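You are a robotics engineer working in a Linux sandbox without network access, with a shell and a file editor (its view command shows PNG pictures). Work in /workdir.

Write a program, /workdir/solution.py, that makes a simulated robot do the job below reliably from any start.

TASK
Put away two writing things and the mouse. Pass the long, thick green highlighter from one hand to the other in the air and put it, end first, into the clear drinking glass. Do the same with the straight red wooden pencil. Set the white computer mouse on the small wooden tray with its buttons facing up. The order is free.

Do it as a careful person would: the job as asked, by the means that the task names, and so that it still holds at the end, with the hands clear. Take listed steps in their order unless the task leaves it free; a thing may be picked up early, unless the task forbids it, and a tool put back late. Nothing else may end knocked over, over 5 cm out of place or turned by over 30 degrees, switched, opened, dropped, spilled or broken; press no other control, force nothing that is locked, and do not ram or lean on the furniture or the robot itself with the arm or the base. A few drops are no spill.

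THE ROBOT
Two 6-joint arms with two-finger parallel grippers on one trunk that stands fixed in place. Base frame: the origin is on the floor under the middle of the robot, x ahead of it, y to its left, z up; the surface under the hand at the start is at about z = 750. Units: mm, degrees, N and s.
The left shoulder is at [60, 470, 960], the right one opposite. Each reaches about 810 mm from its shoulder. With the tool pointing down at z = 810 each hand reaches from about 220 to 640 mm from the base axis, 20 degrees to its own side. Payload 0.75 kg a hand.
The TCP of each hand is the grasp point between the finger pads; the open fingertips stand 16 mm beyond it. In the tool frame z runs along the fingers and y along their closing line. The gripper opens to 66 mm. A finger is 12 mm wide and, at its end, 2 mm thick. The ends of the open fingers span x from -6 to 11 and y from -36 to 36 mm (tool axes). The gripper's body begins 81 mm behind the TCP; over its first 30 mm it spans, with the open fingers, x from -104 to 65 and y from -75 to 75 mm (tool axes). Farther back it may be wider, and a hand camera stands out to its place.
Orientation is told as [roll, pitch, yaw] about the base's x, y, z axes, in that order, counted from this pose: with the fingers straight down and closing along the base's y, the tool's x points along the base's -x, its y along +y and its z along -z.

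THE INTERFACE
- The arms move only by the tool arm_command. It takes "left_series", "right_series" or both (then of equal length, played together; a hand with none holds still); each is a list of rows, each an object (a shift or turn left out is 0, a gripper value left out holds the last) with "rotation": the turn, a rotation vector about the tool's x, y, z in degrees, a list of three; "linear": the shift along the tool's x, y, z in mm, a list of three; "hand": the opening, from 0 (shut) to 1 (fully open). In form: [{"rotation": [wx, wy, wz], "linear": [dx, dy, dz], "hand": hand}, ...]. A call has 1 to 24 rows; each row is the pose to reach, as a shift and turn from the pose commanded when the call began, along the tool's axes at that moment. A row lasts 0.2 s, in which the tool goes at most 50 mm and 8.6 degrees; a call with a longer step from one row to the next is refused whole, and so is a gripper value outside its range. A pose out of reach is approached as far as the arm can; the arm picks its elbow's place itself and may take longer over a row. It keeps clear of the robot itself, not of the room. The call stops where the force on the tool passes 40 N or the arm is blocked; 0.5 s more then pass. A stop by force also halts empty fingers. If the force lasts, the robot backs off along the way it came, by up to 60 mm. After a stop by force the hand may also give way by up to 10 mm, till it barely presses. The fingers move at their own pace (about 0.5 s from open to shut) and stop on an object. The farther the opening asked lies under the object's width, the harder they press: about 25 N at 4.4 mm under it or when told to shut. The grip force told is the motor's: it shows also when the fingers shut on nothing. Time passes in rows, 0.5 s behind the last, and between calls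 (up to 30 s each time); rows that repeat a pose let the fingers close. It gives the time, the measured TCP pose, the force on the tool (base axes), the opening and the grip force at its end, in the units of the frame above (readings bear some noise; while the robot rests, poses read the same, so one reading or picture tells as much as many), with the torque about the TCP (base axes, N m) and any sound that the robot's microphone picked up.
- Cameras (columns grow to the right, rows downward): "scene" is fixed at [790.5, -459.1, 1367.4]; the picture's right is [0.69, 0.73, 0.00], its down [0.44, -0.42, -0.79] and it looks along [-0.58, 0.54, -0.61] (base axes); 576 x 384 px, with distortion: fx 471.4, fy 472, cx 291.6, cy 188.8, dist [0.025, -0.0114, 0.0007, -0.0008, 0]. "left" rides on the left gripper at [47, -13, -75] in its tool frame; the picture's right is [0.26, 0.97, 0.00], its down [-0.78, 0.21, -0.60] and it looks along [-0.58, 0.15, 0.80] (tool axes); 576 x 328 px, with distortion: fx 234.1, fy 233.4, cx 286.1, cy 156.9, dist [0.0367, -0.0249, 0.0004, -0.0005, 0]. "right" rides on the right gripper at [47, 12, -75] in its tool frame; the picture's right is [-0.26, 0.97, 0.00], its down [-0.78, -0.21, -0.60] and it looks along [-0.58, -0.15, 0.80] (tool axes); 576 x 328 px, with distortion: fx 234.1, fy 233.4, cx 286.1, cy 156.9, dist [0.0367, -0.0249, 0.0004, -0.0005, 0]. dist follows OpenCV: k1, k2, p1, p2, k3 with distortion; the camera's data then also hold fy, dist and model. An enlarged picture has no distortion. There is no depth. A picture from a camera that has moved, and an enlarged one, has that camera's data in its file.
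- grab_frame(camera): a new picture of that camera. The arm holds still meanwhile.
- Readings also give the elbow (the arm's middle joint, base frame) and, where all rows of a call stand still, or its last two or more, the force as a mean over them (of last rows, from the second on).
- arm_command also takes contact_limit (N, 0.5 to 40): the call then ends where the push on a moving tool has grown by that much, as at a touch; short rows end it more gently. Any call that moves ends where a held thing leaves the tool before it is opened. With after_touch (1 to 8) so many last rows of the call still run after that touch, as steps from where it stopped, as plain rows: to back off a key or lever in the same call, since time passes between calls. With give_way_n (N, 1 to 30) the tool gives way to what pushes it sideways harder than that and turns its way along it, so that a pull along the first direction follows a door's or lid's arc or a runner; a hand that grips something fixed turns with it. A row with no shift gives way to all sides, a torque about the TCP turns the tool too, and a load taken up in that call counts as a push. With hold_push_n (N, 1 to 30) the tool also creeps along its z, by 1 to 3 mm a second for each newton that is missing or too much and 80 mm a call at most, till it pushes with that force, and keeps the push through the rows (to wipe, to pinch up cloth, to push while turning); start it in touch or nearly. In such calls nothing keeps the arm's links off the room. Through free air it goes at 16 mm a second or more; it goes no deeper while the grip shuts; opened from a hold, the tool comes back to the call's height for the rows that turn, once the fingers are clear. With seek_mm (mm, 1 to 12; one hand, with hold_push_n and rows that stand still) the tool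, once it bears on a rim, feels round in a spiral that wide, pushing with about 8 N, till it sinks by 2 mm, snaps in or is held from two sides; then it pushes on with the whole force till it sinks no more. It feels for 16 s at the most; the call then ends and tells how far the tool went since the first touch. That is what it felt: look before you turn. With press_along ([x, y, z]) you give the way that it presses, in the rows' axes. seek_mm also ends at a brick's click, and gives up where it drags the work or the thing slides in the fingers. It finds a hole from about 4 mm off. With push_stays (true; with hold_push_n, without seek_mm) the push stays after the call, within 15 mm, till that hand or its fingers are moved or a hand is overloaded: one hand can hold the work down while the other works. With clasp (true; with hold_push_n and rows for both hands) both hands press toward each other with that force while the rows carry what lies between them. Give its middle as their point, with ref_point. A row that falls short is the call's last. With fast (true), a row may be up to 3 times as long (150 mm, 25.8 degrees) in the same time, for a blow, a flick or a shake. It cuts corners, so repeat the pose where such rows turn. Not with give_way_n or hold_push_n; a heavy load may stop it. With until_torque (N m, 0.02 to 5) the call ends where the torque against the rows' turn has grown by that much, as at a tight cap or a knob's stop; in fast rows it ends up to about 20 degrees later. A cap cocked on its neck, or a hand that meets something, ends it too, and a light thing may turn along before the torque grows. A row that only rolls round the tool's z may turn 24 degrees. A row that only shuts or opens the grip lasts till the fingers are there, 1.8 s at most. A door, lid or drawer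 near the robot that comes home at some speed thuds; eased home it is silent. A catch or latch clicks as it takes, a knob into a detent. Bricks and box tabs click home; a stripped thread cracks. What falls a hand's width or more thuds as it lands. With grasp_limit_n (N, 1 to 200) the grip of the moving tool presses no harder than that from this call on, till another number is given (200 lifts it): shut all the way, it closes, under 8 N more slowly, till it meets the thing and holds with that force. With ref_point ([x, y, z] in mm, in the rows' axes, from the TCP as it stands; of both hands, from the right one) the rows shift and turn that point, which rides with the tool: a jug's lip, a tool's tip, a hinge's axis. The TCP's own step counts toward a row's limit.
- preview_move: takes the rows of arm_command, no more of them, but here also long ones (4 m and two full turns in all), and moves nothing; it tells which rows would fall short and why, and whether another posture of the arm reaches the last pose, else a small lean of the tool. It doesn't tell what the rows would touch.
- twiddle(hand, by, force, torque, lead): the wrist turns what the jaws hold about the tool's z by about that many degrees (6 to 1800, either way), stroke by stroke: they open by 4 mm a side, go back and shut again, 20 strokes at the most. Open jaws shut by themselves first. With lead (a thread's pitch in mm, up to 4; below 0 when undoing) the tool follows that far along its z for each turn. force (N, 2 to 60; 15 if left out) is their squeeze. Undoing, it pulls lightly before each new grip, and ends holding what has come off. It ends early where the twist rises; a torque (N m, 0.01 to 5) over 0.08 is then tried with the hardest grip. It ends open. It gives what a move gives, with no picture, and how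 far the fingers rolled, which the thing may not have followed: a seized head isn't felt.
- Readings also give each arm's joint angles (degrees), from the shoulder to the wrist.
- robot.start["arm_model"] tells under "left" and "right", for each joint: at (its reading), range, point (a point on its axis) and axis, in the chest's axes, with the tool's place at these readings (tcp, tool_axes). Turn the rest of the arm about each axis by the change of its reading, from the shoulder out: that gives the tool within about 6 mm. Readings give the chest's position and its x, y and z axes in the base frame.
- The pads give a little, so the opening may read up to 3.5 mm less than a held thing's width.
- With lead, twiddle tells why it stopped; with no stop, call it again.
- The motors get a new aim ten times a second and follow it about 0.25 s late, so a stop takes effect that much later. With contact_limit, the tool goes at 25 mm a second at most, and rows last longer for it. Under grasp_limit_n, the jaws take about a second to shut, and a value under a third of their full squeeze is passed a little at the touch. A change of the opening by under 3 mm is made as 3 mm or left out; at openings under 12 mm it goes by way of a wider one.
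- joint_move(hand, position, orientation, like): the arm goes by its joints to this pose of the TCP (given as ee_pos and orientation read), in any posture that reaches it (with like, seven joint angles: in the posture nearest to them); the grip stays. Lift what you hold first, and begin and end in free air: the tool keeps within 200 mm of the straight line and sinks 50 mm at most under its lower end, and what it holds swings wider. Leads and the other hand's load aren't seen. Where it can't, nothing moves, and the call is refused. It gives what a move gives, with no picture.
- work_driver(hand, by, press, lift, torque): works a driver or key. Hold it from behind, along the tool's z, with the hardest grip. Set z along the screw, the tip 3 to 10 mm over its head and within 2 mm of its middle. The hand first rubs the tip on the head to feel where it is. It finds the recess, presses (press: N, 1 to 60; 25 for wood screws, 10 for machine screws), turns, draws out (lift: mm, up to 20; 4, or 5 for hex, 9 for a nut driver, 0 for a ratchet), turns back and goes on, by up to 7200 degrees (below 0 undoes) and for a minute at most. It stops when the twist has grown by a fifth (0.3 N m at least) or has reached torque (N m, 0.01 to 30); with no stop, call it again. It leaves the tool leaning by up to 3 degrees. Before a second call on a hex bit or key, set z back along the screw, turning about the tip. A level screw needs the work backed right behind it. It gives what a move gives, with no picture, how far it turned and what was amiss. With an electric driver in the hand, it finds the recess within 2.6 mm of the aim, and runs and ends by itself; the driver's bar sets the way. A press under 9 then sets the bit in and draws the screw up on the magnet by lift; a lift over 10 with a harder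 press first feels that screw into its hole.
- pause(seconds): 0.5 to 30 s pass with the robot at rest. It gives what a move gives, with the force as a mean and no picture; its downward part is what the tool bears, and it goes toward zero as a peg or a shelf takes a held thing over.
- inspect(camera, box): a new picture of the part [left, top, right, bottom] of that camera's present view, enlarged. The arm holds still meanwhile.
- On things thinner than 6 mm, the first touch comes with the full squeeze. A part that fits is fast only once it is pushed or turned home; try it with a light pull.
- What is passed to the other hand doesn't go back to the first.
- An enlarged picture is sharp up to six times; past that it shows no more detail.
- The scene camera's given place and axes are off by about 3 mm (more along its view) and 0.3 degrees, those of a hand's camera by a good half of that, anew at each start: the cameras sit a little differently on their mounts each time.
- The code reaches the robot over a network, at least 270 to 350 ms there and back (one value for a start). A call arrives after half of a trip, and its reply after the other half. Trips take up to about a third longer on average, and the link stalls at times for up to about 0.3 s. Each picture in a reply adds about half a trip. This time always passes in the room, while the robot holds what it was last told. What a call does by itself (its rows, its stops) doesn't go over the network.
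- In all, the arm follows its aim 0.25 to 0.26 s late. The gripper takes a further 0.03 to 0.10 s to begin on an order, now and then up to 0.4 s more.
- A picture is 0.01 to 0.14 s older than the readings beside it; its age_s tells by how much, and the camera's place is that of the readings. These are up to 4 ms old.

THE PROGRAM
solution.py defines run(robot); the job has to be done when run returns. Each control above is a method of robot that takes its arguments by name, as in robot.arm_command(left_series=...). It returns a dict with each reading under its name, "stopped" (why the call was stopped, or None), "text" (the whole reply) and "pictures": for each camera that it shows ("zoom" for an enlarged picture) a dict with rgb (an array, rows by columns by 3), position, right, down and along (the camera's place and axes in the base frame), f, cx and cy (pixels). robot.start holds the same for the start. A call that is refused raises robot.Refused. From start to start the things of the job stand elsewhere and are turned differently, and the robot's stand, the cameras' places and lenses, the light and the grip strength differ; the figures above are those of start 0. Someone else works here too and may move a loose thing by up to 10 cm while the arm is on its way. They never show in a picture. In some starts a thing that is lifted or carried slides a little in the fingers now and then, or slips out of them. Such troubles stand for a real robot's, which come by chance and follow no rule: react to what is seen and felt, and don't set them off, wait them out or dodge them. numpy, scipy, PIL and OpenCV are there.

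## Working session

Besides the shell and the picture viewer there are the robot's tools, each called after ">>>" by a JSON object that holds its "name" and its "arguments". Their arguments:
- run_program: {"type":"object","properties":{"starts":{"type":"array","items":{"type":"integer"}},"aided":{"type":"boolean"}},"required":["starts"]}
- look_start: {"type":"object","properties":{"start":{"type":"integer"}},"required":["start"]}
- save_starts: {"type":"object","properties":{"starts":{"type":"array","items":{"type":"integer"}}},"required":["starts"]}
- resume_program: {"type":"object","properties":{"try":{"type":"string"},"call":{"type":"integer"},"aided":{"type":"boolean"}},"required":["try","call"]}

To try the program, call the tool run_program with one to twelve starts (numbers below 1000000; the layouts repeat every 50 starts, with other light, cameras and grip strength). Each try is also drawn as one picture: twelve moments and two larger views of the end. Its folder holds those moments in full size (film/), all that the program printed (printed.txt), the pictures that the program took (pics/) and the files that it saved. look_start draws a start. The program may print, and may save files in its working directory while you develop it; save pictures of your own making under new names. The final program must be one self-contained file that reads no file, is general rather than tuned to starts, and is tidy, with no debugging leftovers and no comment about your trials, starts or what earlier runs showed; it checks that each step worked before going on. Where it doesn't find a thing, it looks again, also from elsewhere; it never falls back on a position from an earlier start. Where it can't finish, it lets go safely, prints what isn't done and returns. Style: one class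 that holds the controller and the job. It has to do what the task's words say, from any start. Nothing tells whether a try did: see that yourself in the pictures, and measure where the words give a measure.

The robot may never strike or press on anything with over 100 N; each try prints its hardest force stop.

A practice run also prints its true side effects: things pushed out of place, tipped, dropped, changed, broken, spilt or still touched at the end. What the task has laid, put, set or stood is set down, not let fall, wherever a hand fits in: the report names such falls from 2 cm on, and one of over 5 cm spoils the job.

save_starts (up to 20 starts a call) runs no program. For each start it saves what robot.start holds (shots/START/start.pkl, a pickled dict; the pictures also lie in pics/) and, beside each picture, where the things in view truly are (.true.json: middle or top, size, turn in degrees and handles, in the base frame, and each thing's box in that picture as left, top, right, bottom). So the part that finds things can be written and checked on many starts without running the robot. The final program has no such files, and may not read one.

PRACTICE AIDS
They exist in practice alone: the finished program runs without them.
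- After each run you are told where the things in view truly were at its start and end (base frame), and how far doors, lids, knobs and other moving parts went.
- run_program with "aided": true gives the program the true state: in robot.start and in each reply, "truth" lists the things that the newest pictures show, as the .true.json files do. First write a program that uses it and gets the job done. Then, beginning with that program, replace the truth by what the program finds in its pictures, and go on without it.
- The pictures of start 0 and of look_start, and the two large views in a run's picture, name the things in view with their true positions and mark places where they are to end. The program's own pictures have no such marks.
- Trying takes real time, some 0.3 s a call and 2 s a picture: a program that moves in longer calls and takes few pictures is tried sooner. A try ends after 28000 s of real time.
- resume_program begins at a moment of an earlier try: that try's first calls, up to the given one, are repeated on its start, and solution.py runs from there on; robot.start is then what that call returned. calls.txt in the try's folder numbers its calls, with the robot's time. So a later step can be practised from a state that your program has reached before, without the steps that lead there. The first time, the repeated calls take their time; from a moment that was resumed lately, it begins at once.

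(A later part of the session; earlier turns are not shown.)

>>> {"name": "run_program", "arguments": {"starts": [107,108,110,111,112,115,116,117,123,124,126,127]}}

```text
start 107: the program ran to its end; ended at 448 s after 232 calls; force stops 0; side effects: none; picture: runs/022_start107/film.png
truly, at the start (base frame, mm): highlighter middle [491.0, 195.0, 758.0], turned 151.0 degrees; drinking glass middle [552.0, 0.0, 796.0], turned -20.0 degrees; pencil middle [391.0, 166.0, 754.0], turned 91.0 degrees; computer mouse middle [418.0, -76.0, 761.0], turned 91.0 degrees; wooden tray middle [411.0, -230.0, 756.0], turned -52.0 degrees; main mouse button middle [386.0, -90.0, 761.0], slid to -0.0 (shut 0.0, open 1.0); scroll wheel middle [390.0, -77.0, 763.0], turned to -0.0 degrees (shut 0.0, open 360.0); menu mouse button middle [385.0, -64.0, 761.0], slid to -0.0 (shut 0.0, open 1.0); sponge middle [640.0, -250.0, 766.0]
truly, at the end (base frame, mm): highlighter middle [538.0, -2.0, 819.0], turned 4.0 degrees; drinking glass middle [552.0, 0.0, 796.0], turned -20.0 degrees; pencil middle [529.0, 10.0, 832.0], turned -1.0 degrees; computer mouse middle [414.0, -227.0, 768.0], turned 36.0 degrees; wooden tray middle [414.0, -227.0, 756.0], turned -52.0 degrees; main mouse button middle [384.0, -208.0, 769.0], slid to -0.0 (shut 0.0, open 1.0); scroll wheel middle [397.0, -204.0, 772.0], turned to -0.0 degrees (shut 0.0, open 360.0); menu mouse button middle [405.0, -193.0, 770.0], slid to -0.0 (shut 0.0, open 1.0)
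truly, parts that move: main mouse button slides from 0 (shut) to 1 (open) mm: -0 at the start, -0 to -0 on the way, -0 at the end; scroll wheel turns from 0 (shut) to 360 (open) degrees: -0 at the start, -0 to -0 on the way, -0 at the end; menu mouse button slides from 0 (shut) to 1 (open) mm: -0 at the start, -0 to -0 on the way, -0 at the end; recorder stop key slides from 0 (shut) to 3 (open) mm: -0 at the start, -0 to -0 on the way, -0 at the end; recorder forward key slides from 0 (shut) to 3 (open) mm: -0 at the start, -0 to -0 on the way, -0 at the end; recorder rewind key slides from 0 (shut) to 3 (open) mm: -0 at the start, -0 to -0 on the way, -0 at the end; recorder play key slides from 0 (shut) to 3 (open) mm: -0 at the start, -0 to -0 on the way, -0 at the end; recorder record key slides from 0 (shut) to 3 (open) mm: -0 at the start, -0 to -0 on the way, -0 at the end
the highlighter is not where it was expected
All three things are put away.

start 108: the program ran to its end; ended at 475 s after 238 calls; force stops 0; side effects: none; picture: runs/022_start108/film.png
truly, at the start (base frame, mm): highlighter middle [478.0, 310.0, 758.0], turned -71.0 degrees; drinking glass middle [493.0, -2.0, 796.0], turned -71.0 degrees; pencil middle [356.0, 202.0, 754.0], turned 129.0 degrees; computer mouse middle [372.0, -62.0, 761.0], turned -167.0 degrees; wooden tray middle [301.0, -220.0, 756.0], turned -34.0 degrees; scroll wheel middle [379.0, -89.0, 763.0], turned to -0.0 degrees (shut 0.0, open 360.0); menu mouse button middle [367.0, -97.0, 761.0], slid to -0.0 (shut 0.0, open 1.0); main mouse button middle [393.0, -91.0, 761.0], slid to -0.0 (shut 0.0, open 1.0); patch lead plug middle [531.0, 307.0, 755.0], turned -11.0 degrees; recorder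 stop key middle [605.0, 326.0, 806.0], slid to -0.0 (shut 0.0, open 3.0); cassette middle [565.0, 200.0, 756.0], turned -87.0 degrees; recorder forward key middle [605.0, 353.0, 806.0], slid to -0.0 (shut 0.0, open 3.0); recorder rewind key middle [605.0, 380.0, 806.0], slid to -0.0 (shut 0.0, open 3.0); recorder play key middle [605.0, 407.0, 806.0], slid to -0.0 (shut 0.0, open 3.0); recorder record key middle [605.0, 434.0, 806.0], slid to -0.0 (shut 0.0, open 3.0); patch lead middle [543.0, 429.0, 753.0]
truly, at the end (base frame, mm): highlighter middle [478.0, 0.0, 819.0], turned -3.0 degrees; drinking glass middle [493.0, -2.0, 796.0], turned -71.0 degrees; pencil middle [471.0, -11.0, 831.0], turned -1.0 degrees; computer mouse middle [301.0, -220.0, 768.0], turned 57.0 degrees; wooden tray middle [301.0, -220.0, 756.0], turned -34.0 degrees; main mouse button middle [266.0, -213.0, 770.0], slid to -0.0 (shut 0.0, open 1.0); patch lead middle [543.0, 429.0, 753.0]; menu mouse button middle [281.0, -190.0, 769.0], slid to -0.0 (shut 0.0, open 1.0); recorder record key middle [605.0, 434.0, 806.0], slid to -0.0 (shut 0.0, open 3.0); patch lead plug middle [547.0, 548.0, 755.0], turned -171.0 degrees; recorder play key middle [605.0, 407.0, 806.0], slid to -0.0 (shut 0.0, open 3.0); recorder rewind key middle [605.0, 380.0, 806.0], slid to -0.0 (shut 0.0, open 3.0); recorder forward key middle [605.0, 353.0, 806.0], slid to -0.0 (shut 0.0, open 3.0); patch lead plug middle [531.0, 307.0, 755.0], turned -11.0 degrees; recorder stop key middle [605.0, 326.0, 806.0], slid to -0.0 (shut 0.0, open 3.0)
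truly, parts that move: scroll wheel turns from 0 (shut) to 360 (open) degrees: -0 at the start, -0 to -0 on the way, -0 at the end; menu mouse button slides from 0 (shut) to 1 (open) mm: -0 at the start, -0 to -0 on the way, -0 at the end; main mouse button slides from 0 (shut) to 1 (open) mm: -0 at the start, -0 to -0 on the way, -0 at the end; recorder stop key slides from 0 (shut) to 3 (open) mm: -0 at the start, -0 to -0 on the way, -0 at the end; recorder forward key slides from 0 (shut) to 3 (open) mm: -0 at the start, -0 to -0 on the way, -0 at the end; recorder rewind key slides from 0 (shut) to 3 (open) mm: -0 at the start, -0 to -0 on the way, -0 at the end; recorder play key slides from 0 (shut) to 3 (open) mm: -0 at the start, -0 to -0 on the way, -0 at the end; recorder record key slides from 0 (shut) to 3 (open) mm: -0 at the start, -0 to -0 on the way, -0 at the end
the highlighter is not where it was expected
All three things are put away.

start 110: the program ran to its end; ended at 529 s after 276 calls; force stops 0; side effects: none; picture: runs/022_start110/film.png
truly, at the start (base frame, mm): highlighter middle [520.0, 218.0, 758.0], turned 113.0 degrees; drinking glass middle [569.0, -147.0, 796.0], turned 179.0 degrees; pencil middle [355.0, 113.0, 754.0], turned -149.0 degrees; computer mouse middle [441.0, -30.0, 761.0], turned -72.0 degrees; wooden tray middle [456.0, -230.0, 756.0], turned -79.0 degrees; main mouse button middle [468.0, -7.0, 761.0], slid to -0.0 (shut 0.0, open 1.0); menu mouse button middle [476.0, -33.0, 761.0], slid to -0.0 (shut 0.0, open 1.0); patch lead plug middle [581.0, 207.0, 755.0], turned -11.0 degrees; cassette middle [615.0, 100.0, 756.0], turned -87.0 degrees; recorder stop key middle [655.0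, 226.0, 806.0], slid to -0.0 (shut 0.0, open 3.0); recorder forward key middle [655.0, 253.0, 806.0], slid to -0.0 (shut 0.0, open 3.0); recorder rewind key middle [655.0, 280.0, 806.0], slid to -0.0 (shut 0.0, open 3.0); recorder play key middle [655.0, 307.0, 806.0], slid to -0.0 (shut 0.0, open 3.0); sponge middle [640.0, -300.0, 766.0]; patch lead middle [593.0, 329.0, 753.0]
truly, at the end (base frame, mm): highlighter middle [554.0, -140.0, 819.0], turned -29.0 degrees; drinking glass middle [569.0, -147.0, 796.0], turned 179.0 degrees; pencil middle [583.0, -168.0, 832.0], turned -79.0 degrees; computer mouse middle [455.0, -229.0, 768.0], turned 10.0 degrees; wooden tray middle [454.0, -229.0, 756.0], turned -80.0 degrees; main mouse button middle [436.0, -199.0, 770.0], slid to -0.0 (shut 0.0, open 1.0); scroll wheel middle [450.0, -201.0, 771.0], turned to 0.0 degrees (shut 0.0, open 360.0); menu mouse button middle [462.0, -194.0, 769.0], slid to -0.0 (shut 0.0, open 1.0); patch lead plug middle [597.0, 448.0, 755.0], turned -171.0 degrees
truly, parts that move: main mouse button slides from 0 (shut) to 1 (open) mm: -0 at the start, -0 to -0 on the way, -0 at the end; menu mouse button slides from 0 (shut) to 1 (open) mm: -0 at the start, -0 to -0 on the way, -0 at the end; recorder stop key slides from 0 (shut) to 3 (open) mm: -0 at the start, -0 to -0 on the way, -0 at the end; recorder forward key slides from 0 (shut) to 3 (open) mm: -0 at the start, -0 to -0 on the way, -0 at the end; recorder rewind key slides from 0 (shut) to 3 (open) mm: -0 at the start, -0 to -0 on the way, -0 at the end; recorder play key slides from 0 (shut) to 3 (open) mm: -0 at the start, -0 to -0 on the way, -0 at the end; scroll wheel turns from 0 (shut) to 360 (open) degrees: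 -0 at the start, -0 to -0 on the way, 0 at the end; recorder record key slides from 0 (shut) to 3 (open) mm: -0 at the start, -0 to -0 on the way, -0 at the end
the mouse has left the right hand
the highlighter has left the left hand
All three things are put away.

start 111: the program ran to its end; ended at 455 s after 232 calls; force stops 0; side effects: none; picture: runs/022_start111/film.png
truly, at the start (base frame, mm): highlighter middle [443.0, 318.0, 758.0], turned -131.0 degrees; drinking glass middle [486.0, -229.0, 796.0], turned -177.0 degrees; pencil middle [291.0, 179.0, 754.0], turned 101.0 degrees; computer mouse middle [371.0, 1.0, 761.0], turned -20.0 degrees; wooden tray middle [324.0, -243.0, 756.0], turned -37.0 degrees; main mouse button middle [370.0, 36.0, 761.0], slid to -0.0 (shut 0.0, open 1.0); scroll wheel middle [381.0, 27.0, 763.0], turned to -0.0 degrees (shut 0.0, open 360.0); menu mouse button middle [395.0, 27.0, 761.0], slid to -0.0 (shut 0.0, open 1.0); cassette middle [565.0, 150.0, 756.0], turned -87.0 degrees; patch lead plug middle [531.0, 257.0, 755.0], turned -11.0 degrees; sponge middle [590.0, -250.0, 766.0]; recorder stop key middle [605.0, 276.0, 806.0], slid to -0.0 (shut 0.0, open 3.0); recorder forward key middle [605.0, 303.0, 806.0], slid to -0.0 (shut 0.0, open 3.0); recorder rewind key middle [605.0, 330.0, 806.0], slid to -0.0 (shut 0.0, open 3.0); recorder play key middle [605.0, 357.0, 806.0], slid to -0.0 (shut 0.0, open 3.0); patch lead middle [543.0, 379.0, 753.0]
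truly, at the end (base frame, mm): highlighter middle [486.0, -244.0, 819.0], turned -94.0 degrees; drinking glass middle [486.0, -229.0, 796.0], turned -177.0 degrees; pencil middle [496.0, -207.0, 831.0], turned -135.0 degrees; computer mouse middle [322.0, -245.0, 768.0], turned -127.0 degrees; wooden tray middle [322.0, -245.0, 756.0], turned -36.0 degrees; menu mouse button middle [341.0, -275.0, 770.0], slid to -0.0 (shut 0.0, open 1.0); scroll wheel middle [345.0, -262.0, 772.0], turned to -0.0 degrees (shut 0.0, open 360.0); main mouse button middle [357.0, -254.0, 769.0], slid to -0.0 (shut 0.0, open 1.0); patch lead middle [543.0, 379.0, 753.0]
truly, parts that move: main mouse button slides from 0 (shut) to 1 (open) mm: -0 at the start, -0 to -0 on the way, -0 at the end; scroll wheel turns from 0 (shut) to 360 (open) degrees: -0 at the start, -0 to -0 on the way, -0 at the end; menu mouse button slides from 0 (shut) to 1 (open) mm: -0 at the start, -0 to -0 on the way, -0 at the end; recorder stop key slides from 0 (shut) to 3 (open) mm: -0 at the start, -0 to -0 on the way, -0 at the end; recorder forward key slides from 0 (shut) to 3 (open) mm: -0 at the start, -0 to -0 on the way, -0 at the end; recorder rewind key slides from 0 (shut) to 3 (open) mm: -0 at the start, -0 to -0 on the way, -0 at the end; recorder play key slides from 0 (shut) to 3 (open) mm: -0 at the start, -0 to -0 on the way, -0 at the end; recorder record key slides from 0 (shut) to 3 (open) mm: -0 at the start, -0 to -0 on the way, -0 at the end
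the highlighter is not where it was expected
All three things are put away.

start 112: the program ran to its end; ended at 497 s after 255 calls; force stops 0; side effects: none; picture: runs/022_start112/film.png
truly, at the start (base frame, mm): highlighter middle [430.0, 281.0, 758.0], turned -139.0 degrees; drinking glass middle [480.0, -209.0, 796.0], turned -68.0 degrees; pencil middle [344.0, 122.0, 754.0], turned -88.0 degrees; computer mouse middle [371.0, -37.0, 761.0], turned 134.0 degrees; wooden tray middle [328.0, -231.0, 756.0], turned -113.0 degrees; main mouse button middle [357.0, -69.0, 761.0], slid to -0.0 (shut 0.0, open 1.0); scroll wheel middle [351.0, -57.0, 763.0], turned to -0.0 degrees (shut 0.0, open 360.0); menu mouse button middle [338.0, -50.0, 761.0], slid to -0.0 (shut 0.0, open 1.0); sponge middle [590.0, -250.0, 766.0]; patch lead plug middle [531.0, 257.0, 755.0], turned -11.0 degrees; cassette middle [565.0, 150.0, 756.0], turned -87.0 degrees; recorder stop key middle [605.0, 276.0, 806.0], slid to -0.0 (shut 0.0, open 3.0); recorder forward key middle [605.0, 303.0, 806.0], slid to -0.0 (shut 0.0, open 3.0); recorder rewind key middle [605.0, 330.0, 806.0], slid to -0.0 (shut 0.0, open 3.0); recorder play key middle [605.0, 357.0, 806.0], slid to -0.0 (shut 0.0, open 3.0)
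truly, at the end (base frame, mm): highlighter middle [492.0, -216.0, 819.0], turned -26.0 degrees; drinking glass middle [480.0, -209.0, 796.0], turned -68.0 degrees; pencil middle [454.0, -204.0, 833.0], turned 143.0 degrees; computer mouse middle [327.0, -231.0, 768.0], turned 158.0 degrees; wooden tray middle [327.0, -231.0, 756.0], turned -113.0 degrees; main mouse button middle [327.0, -267.0, 769.0], slid to -0.0 (shut 0.0, open 1.0); scroll wheel middle [317.0, -257.0, 771.0], turned to 0.0 degrees (shut 0.0, open 360.0); menu mouse button middle [303.0, -257.0, 770.0], slid to -0.0 (shut 0.0, open 1.0); sponge middle [590.0, -250.0, 766.0]; patch lead plug middle [547.0, 498.0, 755.0], turned -171.0 degrees; notebook cover middle [700.0, -470.0, 762.0], turned to -0.0 degrees (shut 0.0, open 178.0); notebook middle [700.0, -470.0, 755.0], turned 94.0 degrees; rechargeable battery middle [700.0, -40.0, 757.0], turned -90.0 degrees; patch lead middle [543.0, 379.0, 753.0]; recorder record key middle [605.0, 384.0, 806.0], slid to -0.0 (shut 0.0, open 3.0); recorder play key middle [605.0, 357.0, 806.0], slid to -0.0 (shut 0.0, open 3.0)
truly, parts that move: main mouse button slides from 0 (shut) to 1 (open) mm: -0 at the start, -0 to -0 on the way, -0 at the end; scroll wheel turns from 0 (shut) to 360 (open) degrees: -0 at the start, -0 to -0 on the way, 0 at the end; menu mouse button slides from 0 (shut) to 1 (open) mm: -0 at the start, -0 to -0 on the way, -0 at the end; recorder stop key slides from 0 (shut) to 3 (open) mm: -0 at the start, -0 to -0 on the way, -0 at the end; recorder forward key slides from 0 (shut) to 3 (open) mm: -0 at the start, -0 to -0 on the way, -0 at the end; recorder rewind key slides from 0 (shut) to 3 (open) mm: -0 at the start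, -0 to -0 on the way, -0 at the end; recorder play key slides from 0 (shut) to 3 (open) mm: -0 at the start, -0 to -0 on the way, -0 at the end; recorder record key slides from 0 (shut) to 3 (open) mm: -0 at the start, -0 to -0 on the way, -0 at the end
the mouse has left the right hand
All three things are put away.

start 115: the program ran to its end; ended at 2831 s after 1231 calls; force stops 0; side effects: none; picture: runs/022_start115/film.png
truly, at the start (base frame, mm): highlighter middle [453.0, 250.0, 758.0], turned -4.0 degrees; drinking glass middle [493.0, -58.0, 796.0], turned -58.0 degrees; pencil middle [320.0, 114.0, 754.0], turned -115.0 degrees; computer mouse middle [310.0, -48.0, 761.0], turned 115.0 degrees; wooden tray middle [400.0, -291.0, 756.0], turned -74.0 degrees; main mouse button middle [286.0, -74.0, 761.0], slid to -0.0 (shut 0.0, open 1.0); menu mouse button middle [275.0, -50.0, 761.0], slid to -0.0 (shut 0.0, open 1.0); patch lead plug middle [531.0, 207.0, 755.0], turned -11.0 degrees; recorder stop key middle [605.0, 226.0, 806.0], slid to -0.0 (shut 0.0, open 3.0); cassette middle [565.0, 100.0, 756.0], turned -87.0 degrees; recorder forward key middle [605.0, 253.0, 806.0], slid to -0.0 (shut 0.0, open 3.0); recorder rewind key middle [605.0, 280.0, 806.0], slid to -0.0 (shut 0.0, open 3.0); sponge middle [590.0, -300.0, 766.0]; recorder play key middle [605.0, 307.0, 806.0], slid to -0.0 (shut 0.0, open 3.0); patch lead middle [543.0, 329.0, 753.0]; recorder record key middle [605.0, 334.0, 806.0], slid to -0.0 (shut 0.0, open 3.0)
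truly, at the end (base frame, mm): highlighter middle [495.0, -68.0, 817.0], turned -49.0 degrees; drinking glass middle [493.0, -58.0, 796.0], turned -58.0 degrees; pencil middle [475.0, -42.0, 832.0], turned 156.0 degrees; computer mouse middle [310.0, -48.0, 761.0], turned 115.0 degrees; wooden tray middle [400.0, -291.0, 756.0], turned -74.0 degrees; patch lead plug middle [547.0, 448.0, 755.0], turned -171.0 degrees; usb stick middle [571.0, 533.0, 754.0], turned -70.0 degrees; patch lead middle [543.0, 329.0, 753.0]; recorder record key middle [605.0, 334.0, 806.0], slid to -0.0 (shut 0.0, open 3.0); recorder play key middle [605.0, 307.0, 806.0], slid to -0.0 (shut 0.0, open 3.0)
truly, parts that move: main mouse button slides from 0 (shut) to 1 (open) mm: -0 at the start, -0 to -0 on the way, -0 at the end; menu mouse button slides from 0 (shut) to 1 (open) mm: -0 at the start, -0 to -0 on the way, -0 at the end; recorder stop key slides from 0 (shut) to 3 (open) mm: -0 at the start, -0 to -0 on the way, -0 at the end; recorder forward key slides from 0 (shut) to 3 (open) mm: -0 at the start, -0 to -0 on the way, -0 at the end; recorder rewind key slides from 0 (shut) to 3 (open) mm: -0 at the start, -0 to -0 on the way, -0 at the end; recorder play key slides from 0 (shut) to 3 (open) mm: -0 at the start, -0 to -0 on the way, -0 at the end; recorder record key slides from 0 (shut) to 3 (open) mm: -0 at the start, -0 to -0 on the way, -0 at the end; recorder lid turns from 0 (shut) to 95 (open) degrees: -0 at the start, -0 to -0 on the way, -0 at the end
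the tray is nowhere to be seen
the tray is nowhere to be seen
the tray is nowhere to be seen
the tray is nowhere to be seen
the tray is nowhere to be seen
the tray is nowhere to be seen
the tray is nowhere to be seen
the tray is nowhere to be seen
the tray is nowhere to be seen
the tray is nowhere to be seen
the tray is nowhere to be seen
the tray is nowhere to be seen
the tray is nowhere to be seen
the tray is nowhere to be seen
the tray is nowhere to be seen
Not done: mouse

start 116: the program ran to its end; ended at 612 s after 294 calls; force stops 0; side effects: none; picture: runs/022_start116/film.png
truly, at the start (base frame, mm): highlighter middle [457.0, 36.0, 758.0], turned -149.0 degrees; drinking glass middle [460.0, -91.0, 796.0], turned 88.0 degrees; pencil middle [295.0, 133.0, 754.0], turned 91.0 degrees; computer mouse middle [282.0, -77.0, 761.0], turned -162.0 degrees; wooden tray middle [390.0, -228.0, 756.0], turned 80.0 degrees; sponge middle [590.0, -300.0, 766.0]; main mouse button middle [305.0, -104.0, 761.0], slid to -0.0 (shut 0.0, open 1.0); menu mouse button middle [279.0, -112.0, 761.0], slid to -0.0 (shut 0.0, open 1.0); cassette middle [565.0, 100.0, 756.0], turned -87.0 degrees; patch lead plug middle [531.0, 207.0, 755.0], turned -11.0 degrees; recorder stop key middle [605.0, 226.0, 806.0], slid to -0.0 (shut 0.0, open 3.0); recorder forward key middle [605.0, 253.0, 806.0], slid to -0.0 (shut 0.0, open 3.0); recorder rewind key middle [605.0, 280.0, 806.0], slid to -0.0 (shut 0.0, open 3.0); recorder play key middle [605.0, 307.0, 806.0], slid to -0.0 (shut 0.0, open 3.0); patch lead middle [543.0, 329.0, 753.0]; recorder record key middle [605.0, 334.0, 806.0], slid to -0.0 (shut 0.0, open 3.0)
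truly, at the end (base frame, mm): highlighter middle [474.0, -87.0, 819.0], turned 8.0 degrees; drinking glass middle [460.0, -91.0, 796.0], turned 88.0 degrees; pencil middle [436.0, -95.0, 831.0], turned -12.0 degrees; computer mouse middle [391.0, -227.0, 769.0], turned 170.0 degrees; wooden tray middle [390.0, -228.0, 756.0], turned 80.0 degrees; menu mouse button middle [372.0, -257.0, 769.0], slid to -0.0 (shut 0.0, open 1.0); scroll wheel middle [385.0, -255.0, 771.0], turned to -0.0 degrees (shut 0.0, open 360.0); main mouse button middle [398.0, -262.0, 768.0], slid to -0.0 (shut 0.0, open 1.0); patch lead middle [543.0, 329.0, 753.0]
truly, parts that move: main mouse button slides from 0 (shut) to 1 (open) mm: -0 at the start, -0 to -0 on the way, -0 at the end; menu mouse button slides from 0 (shut) to 1 (open) mm: -0 at the start, -0 to -0 on the way, -0 at the end; recorder stop key slides from 0 (shut) to 3 (open) mm: -0 at the start, -0 to -0 on the way, -0 at the end; recorder forward key slides from 0 (shut) to 3 (open) mm: -0 at the start, -0 to -0 on the way, -0 at the end; recorder rewind key slides from 0 (shut) to 3 (open) mm: -0 at the start, -0 to -0 on the way, -0 at the end; recorder play key slides from 0 (shut) to 3 (open) mm: -0 at the start, -0 to -0 on the way, -0 at the end; recorder record key slides from 0 (shut) to 3 (open) mm: -0 at the start, -0 to -0 on the way, -0 at the end; scroll wheel turns from 0 (shut) to 360 (open) degrees: -0 at the start, -0 to -0 on the way, -0 at the end
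All three things are put away.

start 117: the program ran to its end; ended at 470 s after 227 calls; force stops 0; side effects: none; picture: runs/022_start117/film.png
truly, at the start (base frame, mm): highlighter middle [402.0, 310.0, 758.0], turned -97.0 degrees; drinking glass middle [475.0, -184.0, 796.0], turned -175.0 degrees; pencil middle [285.0, 257.0, 754.0], turned -84.0 degrees; computer mouse middle [452.0, 49.0, 761.0], turned 101.0 degrees; wooden tray middle [346.0, -72.0, 756.0], turned -175.0 degrees; main mouse button middle [423.0, 30.0, 761.0], slid to -0.0 (shut 0.0, open 1.0); scroll wheel middle [425.0, 44.0, 763.0], turned to -0.0 degrees (shut 0.0, open 360.0); menu mouse button middle [417.0, 56.0, 761.0], slid to -0.0 (shut 0.0, open 1.0); sponge middle [590.0, -200.0, 766.0]; patch lead plug middle [531.0, 307.0, 755.0], turned -11.0 degrees; recorder stop key middle [605.0, 326.0, 806.0], slid to -0.0 (shut 0.0, open 3.0); recorder forward key middle [605.0, 353.0, 806.0], slid to -0.0 (shut 0.0, open 3.0); cassette middle [565.0, 200.0, 756.0], turned -87.0 degrees; recorder rewind key middle [605.0, 380.0, 806.0], slid to -0.0 (shut 0.0, open 3.0); recorder play key middle [605.0, 407.0, 806.0], slid to -0.0 (shut 0.0, open 3.0); recorder record key middle [605.0, 434.0, 806.0], slid to -0.0 (shut 0.0, open 3.0)
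truly, at the end (base frame, mm): highlighter middle [461.0, -179.0, 819.0], turned -28.0 degrees; drinking glass middle [475.0, -184.0, 796.0], turned -175.0 degrees; pencil middle [489.0, -204.0, 832.0], turned -76.0 degrees; computer mouse middle [344.0, -73.0, 768.0], turned 95.0 degrees; wooden tray middle [344.0, -73.0, 756.0], turned -175.0 degrees; patch lead plug middle [531.0, 307.0, 755.0], turned -11.0 degrees; recorder stop key middle [605.0, 326.0, 806.0], slid to -0.0 (shut 0.0, open 3.0)
truly, parts that move: main mouse button slides from 0 (shut) to 1 (open) mm: -0 at the start, -0 to -0 on the way, -0 at the end; scroll wheel turns from 0 (shut) to 360 (open) degrees: -0 at the start, -0 to -0 on the way, -0 at the end; menu mouse button slides from 0 (shut) to 1 (open) mm: -0 at the start, -0 to -0 on the way, -0 at the end; recorder stop key slides from 0 (shut) to 3 (open) mm: -0 at the start, -0 to -0 on the way, -0 at the end; recorder forward key slides from 0 (shut) to 3 (open) mm: -0 at the start, -0 to -0 on the way, -0 at the end; recorder rewind key slides from 0 (shut) to 3 (open) mm: -0 at the start, -0 to -0 on the way, -0 at the end; recorder play key slides from 0 (shut) to 3 (open) mm: -0 at the start, -0 to -0 on the way, -0 at the end; recorder record key slides from 0 (shut) to 3 (open) mm: -0 at the start, -0 to -0 on the way, -0 at the end
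the highlighter is not where it was expected
All three things are put away.

start 123: the program ran to its end; ended at 407 s after 206 calls; force stops 0; side effects: none; picture: runs/022_start123/film.png
truly, at the start (base frame, mm): highlighter middle [487.0, 255.0, 758.0], turned 101.0 degrees; drinking glass middle [568.0, -115.0, 796.0], turned 53.0 degrees; pencil middle [383.0, 251.0, 754.0], turned -122.0 degrees; computer mouse middle [447.0, -18.0, 761.0], turned -25.0 degrees; wooden tray middle [481.0, -256.0, 756.0], turned 27.0 degrees; scroll wheel middle [459.0, 7.0, 763.0], turned to -0.0 degrees (shut 0.0, open 360.0); main mouse button middle [448.0, 17.0, 761.0], slid to -0.0 (shut 0.0, open 1.0); menu mouse button middle [473.0, 6.0, 761.0], slid to -0.0 (shut 0.0, open 1.0); patch lead plug middle [581.0, 257.0, 755.0], turned -11.0 degrees; recorder stop key middle [655.0, 276.0, 806.0], slid to -0.0 (shut 0.0, open 3.0); cassette middle [615.0, 150.0, 756.0], turned -87.0 degrees; recorder forward key middle [655.0, 303.0, 806.0], slid to -0.0 (shut 0.0, open 3.0); recorder rewind key middle [655.0, 330.0, 806.0], slid to -0.0 (shut 0.0, open 3.0); recorder play key middle [655.0, 357.0, 806.0], slid to -0.0 (shut 0.0, open 3.0); patch lead middle [593.0, 379.0, 753.0]; recorder record key middle [655.0, 384.0, 806.0], slid to -0.0 (shut 0.0, open 3.0)
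truly, at the end (base frame, mm): highlighter middle [555.0, -107.0, 819.0], turned -30.0 degrees; drinking glass middle [568.0, -115.0, 796.0], turned 54.0 degrees; pencil middle [582.0, -135.0, 832.0], turned 99.0 degrees; computer mouse middle [481.0, -256.0, 768.0], turned -63.0 degrees; wooden tray middle [480.0, -256.0, 756.0], turned 27.0 degrees; scroll wheel middle [506.0, -243.0, 772.0], turned to -0.0 degrees (shut 0.0, open 360.0); menu mouse button middle [516.0, -252.0, 770.0], slid to -0.0 (shut 0.0, open 1.0); patch lead plug middle [597.0, 498.0, 755.0], turned -171.0 degrees; main mouse button middle [504.0, -229.0, 769.0], slid to -0.0 (shut 0.0, open 1.0); patch lead middle [593.0, 379.0, 753.0]
truly, parts that move: scroll wheel turns from 0 (shut) to 360 (open) degrees: -0 at the start, -0 to -0 on the way, -0 at the end; main mouse button slides from 0 (shut) to 1 (open) mm: -0 at the start, -0 to -0 on the way, -0 at the end; menu mouse button slides from 0 (shut) to 1 (open) mm: -0 at the start, -0 to -0 on the way, -0 at the end; recorder stop key slides from 0 (shut) to 3 (open) mm: -0 at the start, -0 to -0 on the way, -0 at the end; recorder forward key slides from 0 (shut) to 3 (open) mm: -0 at the start, -0 to -0 on the way, -0 at the end; recorder rewind key slides from 0 (shut) to 3 (open) mm: -0 at the start, -0 to -0 on the way, -0 at the end; recorder play key slides from 0 (shut) to 3 (open) mm: -0 at the start, -0 to -0 on the way, -0 at the end; recorder record key slides from 0 (shut) to 3 (open) mm: -0 at the start, -0 to -0 on the way, -0 at the end
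All three things are put away.

start 124: the program ran to its end; ended at 493 s after 239 calls; force stops 0; side effects: none; picture: runs/022_start124/film.png
truly, at the start (base frame, mm): highlighter middle [378.0, 132.0, 758.0], turned -99.0 degrees; drinking glass middle [451.0, -45.0, 796.0], turned 93.0 degrees; pencil middle [249.0, 202.0, 754.0], turned -135.0 degrees; computer mouse middle [266.0, -76.0, 761.0], turned -171.0 degrees; wooden tray middle [263.0, -221.0, 756.0], turned -28.0 degrees; main mouse button middle [285.0, -106.0, 761.0], slid to -0.0 (shut 0.0, open 1.0); scroll wheel middle [271.0, -104.0, 763.0], turned to -0.0 degrees (shut 0.0, open 360.0); menu mouse button middle [258.0, -110.0, 761.0], slid to -0.0 (shut 0.0, open 1.0); sponge middle [540.0, -300.0, 766.0]; cassette middle [515.0, 100.0, 756.0], turned -87.0 degrees; patch lead plug middle [481.0, 207.0, 755.0], turned -11.0 degrees; recorder stop key middle [555.0, 226.0, 806.0], slid to -0.0 (shut 0.0, open 3.0); rechargeable battery middle [650.0, -90.0, 757.0], turned -90.0 degrees; rechargeable battery middle [650.0, -60.0, 757.0], turned -90.0 degrees; recorder forward key middle [555.0, 253.0, 806.0], slid to -0.0 (shut 0.0, open 3.0); rechargeable battery middle [650.0, -30.0, 757.0], turned -90.0 degrees
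truly, at the end (base frame, mm): highlighter middle [457.0, -59.0, 819.0], turned -59.0 degrees; drinking glass middle [451.0, -45.0, 796.0], turned 93.0 degrees; pencil middle [432.0, -29.0, 832.0], turned 157.0 degrees; computer mouse middle [263.0, -220.0, 768.0], turned 62.0 degrees; wooden tray middle [262.0, -221.0, 756.0], turned -28.0 degrees; menu mouse button middle [240.0, -193.0, 769.0], slid to -0.0 (shut 0.0, open 1.0); main mouse button middle [228.0, -217.0, 769.0], slid to -0.0 (shut 0.0, open 1.0); sponge middle [540.0, -300.0, 766.0]; cassette middle [515.0, 100.0, 756.0], turned -87.0 degrees; rechargeable battery middle [650.0, -90.0, 757.0], turned -90.0 degrees; rechargeable battery middle [650.0, -60.0, 757.0], turned -90.0 degrees; rechargeable battery middle [650.0, -30.0, 757.0], turned -90.0 degrees; rechargeable battery middle [650.0, 0.0, 757.0], turned -90.0 degrees; recorder record key middle [555.0, 334.0, 806.0], slid to -0.0 (shut 0.0, open 3.0); left spring contact middle [735.0, -126.0, 776.0], slid to -0.0 (shut 0.0, open 3.0); right spring contact middle [735.0, -174.0, 776.0], slid to -0.0 (shut 0.0, open 3.0)
truly, parts that move: main mouse button slides from 0 (shut) to 1 (open) mm: -0 at the start, -0 to -0 on the way, -0 at the end; scroll wheel turns from 0 (shut) to 360 (open) degrees: -0 at the start, -0 to -0 on the way, -0 at the end; menu mouse button slides from 0 (shut) to 1 (open) mm: -0 at the start, -0 to -0 on the way, -0 at the end; recorder stop key slides from 0 (shut) to 3 (open) mm: -0 at the start, -0 to -0 on the way, -0 at the end; recorder forward key slides from 0 (shut) to 3 (open) mm: -0 at the start, -0 to -0 on the way, -0 at the end; recorder record key slides from 0 (shut) to 3 (open) mm: -0 at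 the start, -0 to -0 on the way, -0 at the end; recorder play key slides from 0 (shut) to 3 (open) mm: -0 at the start, -0 to -0 on the way, -0 at the end; recorder rewind key slides from 0 (shut) to 3 (open) mm: -0 at the start, -0 to -0 on the way, -0 at the end
the highlighter is not where it was expected
All three things are put away.

start 126: the program ran to its end; ended at 446 s after 223 calls; force stops 0; side effects: none; picture: runs/022_start126/film.png
truly, at the start (base frame, mm): highlighter middle [465.0, 179.0, 758.0], turned -30.0 degrees; drinking glass middle [515.0, -126.0, 796.0], turned -132.0 degrees; pencil middle [421.0, 31.0, 754.0], turned -35.0 degrees; computer mouse middle [377.0, -134.0, 761.0], turned 85.0 degrees; wooden tray middle [415.0, -277.0, 756.0], turned 57.0 degrees; scroll wheel middle [349.0, -131.0, 763.0], turned to -0.0 degrees (shut 0.0, open 360.0); main mouse button middle [343.0, -144.0, 761.0], slid to -0.0 (shut 0.0, open 1.0); menu mouse button middle [346.0, -118.0, 761.0], slid to -0.0 (shut 0.0, open 1.0); cassette middle [615.0, 100.0, 756.0], turned -87.0 degrees; patch lead plug middle [581.0, 207.0, 755.0], turned -11.0 degrees; recorder stop key middle [655.0, 226.0, 806.0], slid to -0.0 (shut 0.0, open 3.0); recorder forward key middle [655.0, 253.0, 806.0], slid to -0.0 (shut 0.0, open 3.0); recorder rewind key middle [655.0, 280.0, 806.0], slid to -0.0 (shut 0.0, open 3.0); recorder play key middle [655.0, 307.0, 806.0], slid to -0.0 (shut 0.0, open 3.0); patch lead middle [593.0, 329.0, 753.0]
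truly, at the end (base frame, mm): highlighter middle [529.0, -122.0, 819.0], turned 26.0 degrees; drinking glass middle [515.0, -126.0, 796.0], turned -132.0 degrees; pencil middle [492.0, -136.0, 833.0], turned -135.0 degrees; computer mouse middle [422.0, -283.0, 769.0], turned -34.0 degrees; wooden tray middle [415.0, -278.0, 756.0], turned 57.0 degrees; scroll wheel middle [438.0, -259.0, 772.0], turned to 0.0 degrees (shut 0.0, open 360.0); menu mouse button middle [451.0, -262.0, 772.0], slid to -0.0 (shut 0.0, open 1.0); main mouse button middle [430.0, -248.0, 768.0], slid to -0.0 (shut 0.0, open 1.0)
truly, parts that move: scroll wheel turns from 0 (shut) to 360 (open) degrees: -0 at the start, -0 to -0 on the way, 0 at the end; main mouse button slides from 0 (shut) to 1 (open) mm: -0 at the start, -0 to -0 on the way, -0 at the end; menu mouse button slides from 0 (shut) to 1 (open) mm: -0 at the start, -0 to -0 on the way, -0 at the end; recorder stop key slides from 0 (shut) to 3 (open) mm: -0 at the start, -0 to -0 on the way, -0 at the end; recorder forward key slides from 0 (shut) to 3 (open) mm: -0 at the start, -0 to -0 on the way, -0 at the end; recorder rewind key slides from 0 (shut) to 3 (open) mm: -0 at the start, -0 to -0 on the way, -0 at the end; recorder play key slides from 0 (shut) to 3 (open) mm: -0 at the start, -0 to -0 on the way, -0 at the end; recorder record key slides from 0 (shut) to 3 (open) mm: -0 at the start, -0 to -0 on the way, -0 at the end
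the mouse has left the right hand
the pencil is not where it was expected
All three things are put away.

start 127: the program ran to its end; ended at 473 s after 247 calls; force stops 0; side effects: none; picture: runs/022_start127/film.png
truly, at the start (base frame, mm): highlighter middle [487.0, 197.0, 758.0], turned -87.0 degrees; drinking glass middle [526.0, -110.0, 796.0], turned -1.0 degrees; pencil middle [377.0, 292.0, 754.0], turned 40.0 degrees; computer mouse middle [377.0, 78.0, 761.0], turned -107.0 degrees; wooden tray middle [373.0, -119.0, 756.0], turned -131.0 degrees; menu mouse button middle [404.0, 56.0, 761.0], slid to -0.0 (shut 0.0, open 1.0); scroll wheel middle [404.0, 70.0, 763.0], turned to -0.0 degrees (shut 0.0, open 360.0); main mouse button middle [412.0, 81.0, 761.0], slid to -0.0 (shut 0.0, open 1.0); patch lead plug middle [581.0, 307.0, 755.0], turned -11.0 degrees; recorder stop key middle [655.0, 326.0, 806.0], slid to -0.0 (shut 0.0, open 3.0); recorder forward key middle [655.0, 353.0, 806.0], slid to -0.0 (shut 0.0, open 3.0); recorder rewind key middle [655.0, 380.0, 806.0], slid to -0.0 (shut 0.0, open 3.0); recorder play key middle [655.0, 407.0, 806.0], slid to -0.0 (shut 0.0, open 3.0); patch lead middle [593.0, 429.0, 753.0]; recorder record key middle [655.0, 434.0, 806.0], slid to -0.0 (shut 0.0, open 3.0); cassette middle [615.0, 200.0, 756.0], turned -87.0 degrees
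truly, at the end (base frame, mm): highlighter middle [513.0, -102.0, 819.0], turned 158.0 degrees; drinking glass middle [526.0, -110.0, 796.0], turned -1.0 degrees; pencil middle [550.0, -112.0, 831.0], turned -167.0 degrees; computer mouse middle [374.0, -119.0, 768.0], turned 140.0 degrees; wooden tray middle [374.0, -119.0, 756.0], turned -131.0 degrees; main mouse button middle [363.0, -153.0, 769.0], slid to -0.0 (shut 0.0, open 1.0)
truly, parts that move: menu mouse button slides from 0 (shut) to 1 (open) mm: -0 at the start, -0 to -0 on the way, -0 at the end; scroll wheel turns from 0 (shut) to 360 (open) degrees: -0 at the start, -0 to -0 on the way, -0 at the end; main mouse button slides from 0 (shut) to 1 (open) mm: -0 at the start, -0 to -0 on the way, -0 at the end; recorder stop key slides from 0 (shut) to 3 (open) mm: -0 at the start, -0 to -0 on the way, -0 at the end; recorder forward key slides from 0 (shut) to 3 (open) mm: -0 at the start, -0 to -0 on the way, -0 at the end; recorder rewind key slides from 0 (shut) to 3 (open) mm: -0 at the start, -0 to -0 on the way, -0 at the end; recorder play key slides from 0 (shut) to 3 (open) mm: -0 at the start, -0 to -0 on the way, -0 at the end; recorder record key slides from 0 (shut) to 3 (open) mm: -0 at the start, -0 to -0 on the way, -0 at the end
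All three things are put away.
```

```bash
cd /workdir && grep -n "tray" runs/022_start115/dbg.txt | head -40; ls runs/022_start115/pics | head -20; python3 dev/s.py 22 126 110 112 116
```

```text
7:[10 4s]   adopt tray scene True  [ 404. -292.  750.] sup 1.00 (array([ 402.5, -292.1,  750. ]), [-0.28, 0.96, 0.0])
12:[15 22s]   see left sur 5 glas 1.00[-5.2  2.4  3.4] left 1.00 penc 1.00[-1.3  5.   8.3] tray 1.00[-4.6 -3.6  5.3]
14:[17 27s]   see left sur 4 glas 0.66[-0.5  2.8 -1.9] left 0.96 penc 1.00[-0.4  1.9 -0.8] tray 1.00[-0.3  3.6 -2.2]
23:[28 56s]   see right sur 8 glas 1.00[-1.2  2.5  2.1] high 1.00[-21.5 -19.5 -15.4] righ 1.00 tray 1.00[ 5.4 25.6 11.3]
29:[35 74s]   see right sur 1 glas 1.00[ 0.3 -0.1 -0.2] penc 1.00[ 0.3 -0.2 -0. ] righ 1.00 tray 1.00[ 0.1 -0.3  0.2]
31:[38 81s]   see right sur 1 glas 0.55 REJ righ 0.88 tray 1.00[-0.7 -0.1 -0.3]
93:[74 145s]   see right sur 15 glas 0.34 REJ high 0.93[-1.9 -0.3 -1.9] mous 0.69[5.  3.3 1.1] tray 1.00[-1.4  0.4 -0.1]
95:[75 145s]   see scene sur 2 glas 1.00[-0.  0.  0.] mous 0.38 REJ tray 1.00[-0.2 -0.  -0. ]
96:[77 145s]   adopt tray scene False  [ 400. -292.  750.] sup 1.00 
97:[78 145s]   adopt tray scene False  [ 584. -316.  750.] sup 0.35 
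98:[79 145s]   adopt tray scene False  [280. 112. 750.] sup 0.22 
99:[80 145s]   adopt tray scene False  [532. 108. 750.] sup 0.25 
101:[83 156s]   see scene sur 1 glas 1.00[-0.  0.  0.] mous 0.38 REJ tray 1.00[ 0.1  0.  -0. ]
102:[85 156s]   adopt tray scene False  [ 400. -292.  750.] sup 1.00 
103:[86 156s]   adopt tray scene False  [ 586. -316.  750.] sup 0.36 
104:[87 156s]   adopt tray scene False  [532. 110. 750.] sup 0.26 
105:[88 156s]   adopt tray scene False  [ 416. -344.  750.] sup 0.31 
107:[90 164s]   see right sur 3 mous 0.67[-0.3  2.1  1.9] tray 1.00[0.1 0.5 0. ]
108:[90 164s]   adopt tray right False  [ 398. -294.  750.] sup 1.00 
109:[90 164s]   adopt tray right False  [ 412. -336.  750.] sup 1.00 
110:[90 164s]   adopt tray right False  [ 382. -242.  750.] sup 1.00 
111:[90 164s]   adopt tray right False  [ 596. -312.  750.] sup 1.00 
113:[92 167s]   see right sur 4 glas 1.00[-0.1 -0.6  0.6] mous 0.58 REJ tray 1.00[-0.2  0.   0.5]
114:[92 167s]   adopt tray right False  [ 398. -292.  750.] sup 1.00 
115:[92 167s]   adopt tray right False  [ 382. -240.  750.] sup 1.00 
116:[92 167s]   adopt tray right False  [ 414. -342.  750.] sup 1.00 
117:[92 167s]   adopt tray right False  [ 596. -312.  750.] sup 1.00 
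119:[94 172s]   see right sur 15 mous 0.81[-3.7  1.  -0.1] tray 1.00[-0.1  0.6 -0.7]
120:[94 172s]   adopt tray right False  [ 398. -294.  750.] sup 1.00 
121:[94 172s]   adopt tray right False  [ 592. -290.  750.] sup 1.00 
122:[94 172s]   adopt tray right False  [ 528. -324.  750.] sup 1.00 
123:[94 172s]   adopt tray right False  [ 466. -272.  750.] sup 1.00 
125:[96 176s]   see right sur 3 glas 0.82[0.5 0.1 0.6] high 1.00[0.7 0.3 0.7] mous 0.43 REJ tray 1.00[-1.7 -1.3  0.6]
126:[96 176s]   adopt tray right False  [ 400. -292.  750.] sup 1.00 
127:[96 176s]   adopt tray right False  [ 384. -240.  750.] sup 1.00 
128:[96 176s]   adopt tray right False  [542. 120. 750.] sup 1.00 
129:[96 176s]   adopt tray right False  [ 414. -334.  750.] sup 1.00 
132:[98 181s]   adopt tray right False  [ 614. -288.  750.] sup 0.00 
133:[98 181s]   adopt tray right False  [ 530. -324.  750.] sup 0.00 
134:[98 181s]   adopt tray right False  [278. 110. 750.] sup 0.00 
000_left.json
000_left.png
000_right.json
000_right.png
000_scene.json
000_scene.png
003_scene.json
003_scene.png
004_zoom.json
004_zoom.png
005_zoom.json
005_zoom.png
006_zoom.json
006_zoom.png
007_zoom.json
007_zoom.png
008_zoom.json
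008_zoom.png
009_zoom.json
009_zoom.png
== 022_start110
[68 132s] STOP stopped in row 8 (right hand): the held thing left the tool; the commanded pose is now the measured one
[68 132s]   !! send ['right'] the mouse has left the right hand
[70 137s] slide right [432.8 -55.7 857.9] miss [ 1.6  4.2 17. ] [-0.7 -1.6 -0.2] q [48 40 65 -1 66 23] w 11.9 F [1.4, 0.9, -8.7] cpu 0.0
[130 242s] STOP stopped in row 8 (left hand): the held thing left the tool; the commanded pose is now the measured one
[130 242s]   !! send ['left'] the highlighter has left the left hand
[132 247s] slide left [516.8 237.4 860.8] miss [ 3.8 -2.  13.2] [-0.9 -1.4  0. ] q [ 27  36  72   1  71 -41] w 11.9 F [-2.7, 1.9, -9.1] cpu 0.0
[151 281s] slide left [519.8 240.3 763.5] miss [ 3.5 -1.2  4.1] [-0.6 -0.3  0.3] q [ 26  47  74   0  60 -40] w 31.5 F [-17.0, 10.1, 8.7] cpu 0.0
[257 492s] slid penc [-4.   0.   1.7] 5 deg
== 022_start112
[61 124s] STOP stopped in row 8 (right hand): the held thing left the tool; the commanded pose is now the measured one
[61 124s]   !! send ['right'] the mouse has left the right hand
[63 129s] slide right [382.4 -37.7 858.5] miss [ 2.6  3.1 14.4] [-0.3 -1.8  0.2] q [53 42 62  4 74 13] w 12.0 F [3.3, 3.3, -7.8] cpu 0.0
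[242 464s]   adopt pencil left False HOME [ 506.7 -217.3  835.2] sup 0.00
[249 483s]   adopt highlighter scene False HOME [ 492.6 -217.   818.8] sup 0.00
[252 483s]   adopt pencil scene False HOME [ 507.1 -217.   835.2] sup 0.00
[253 483s]   adopt pencil scene False HOME [ 507.1 -217.   835.2] sup 0.00
== 022_start116
== 022_start126
[64 136s] STOP stopped in row 12 (right hand): the held thing left the tool; the commanded pose is now the measured one
[64 136s]   !! send ['right'] the mouse has left the right hand
[66 141s] slide right [ 415.9 -278.8  856.5] miss [ 4.7 -0.9  8.7] [ 0.6 -0.8  0.4] q [ 28  18 104  -1  57 -27] w 12.1 F [-1.8, -1.8, -10.0] cpu 0.0
[146 293s]   !! verify [] the pencil is not where it was expected
[153 302s]   adopt pencil scene True  [486. -12. 754.] sup 1.00 (array([479.7,  -7.2, 754. ]), [0.82, -0.58, -0.0])
```

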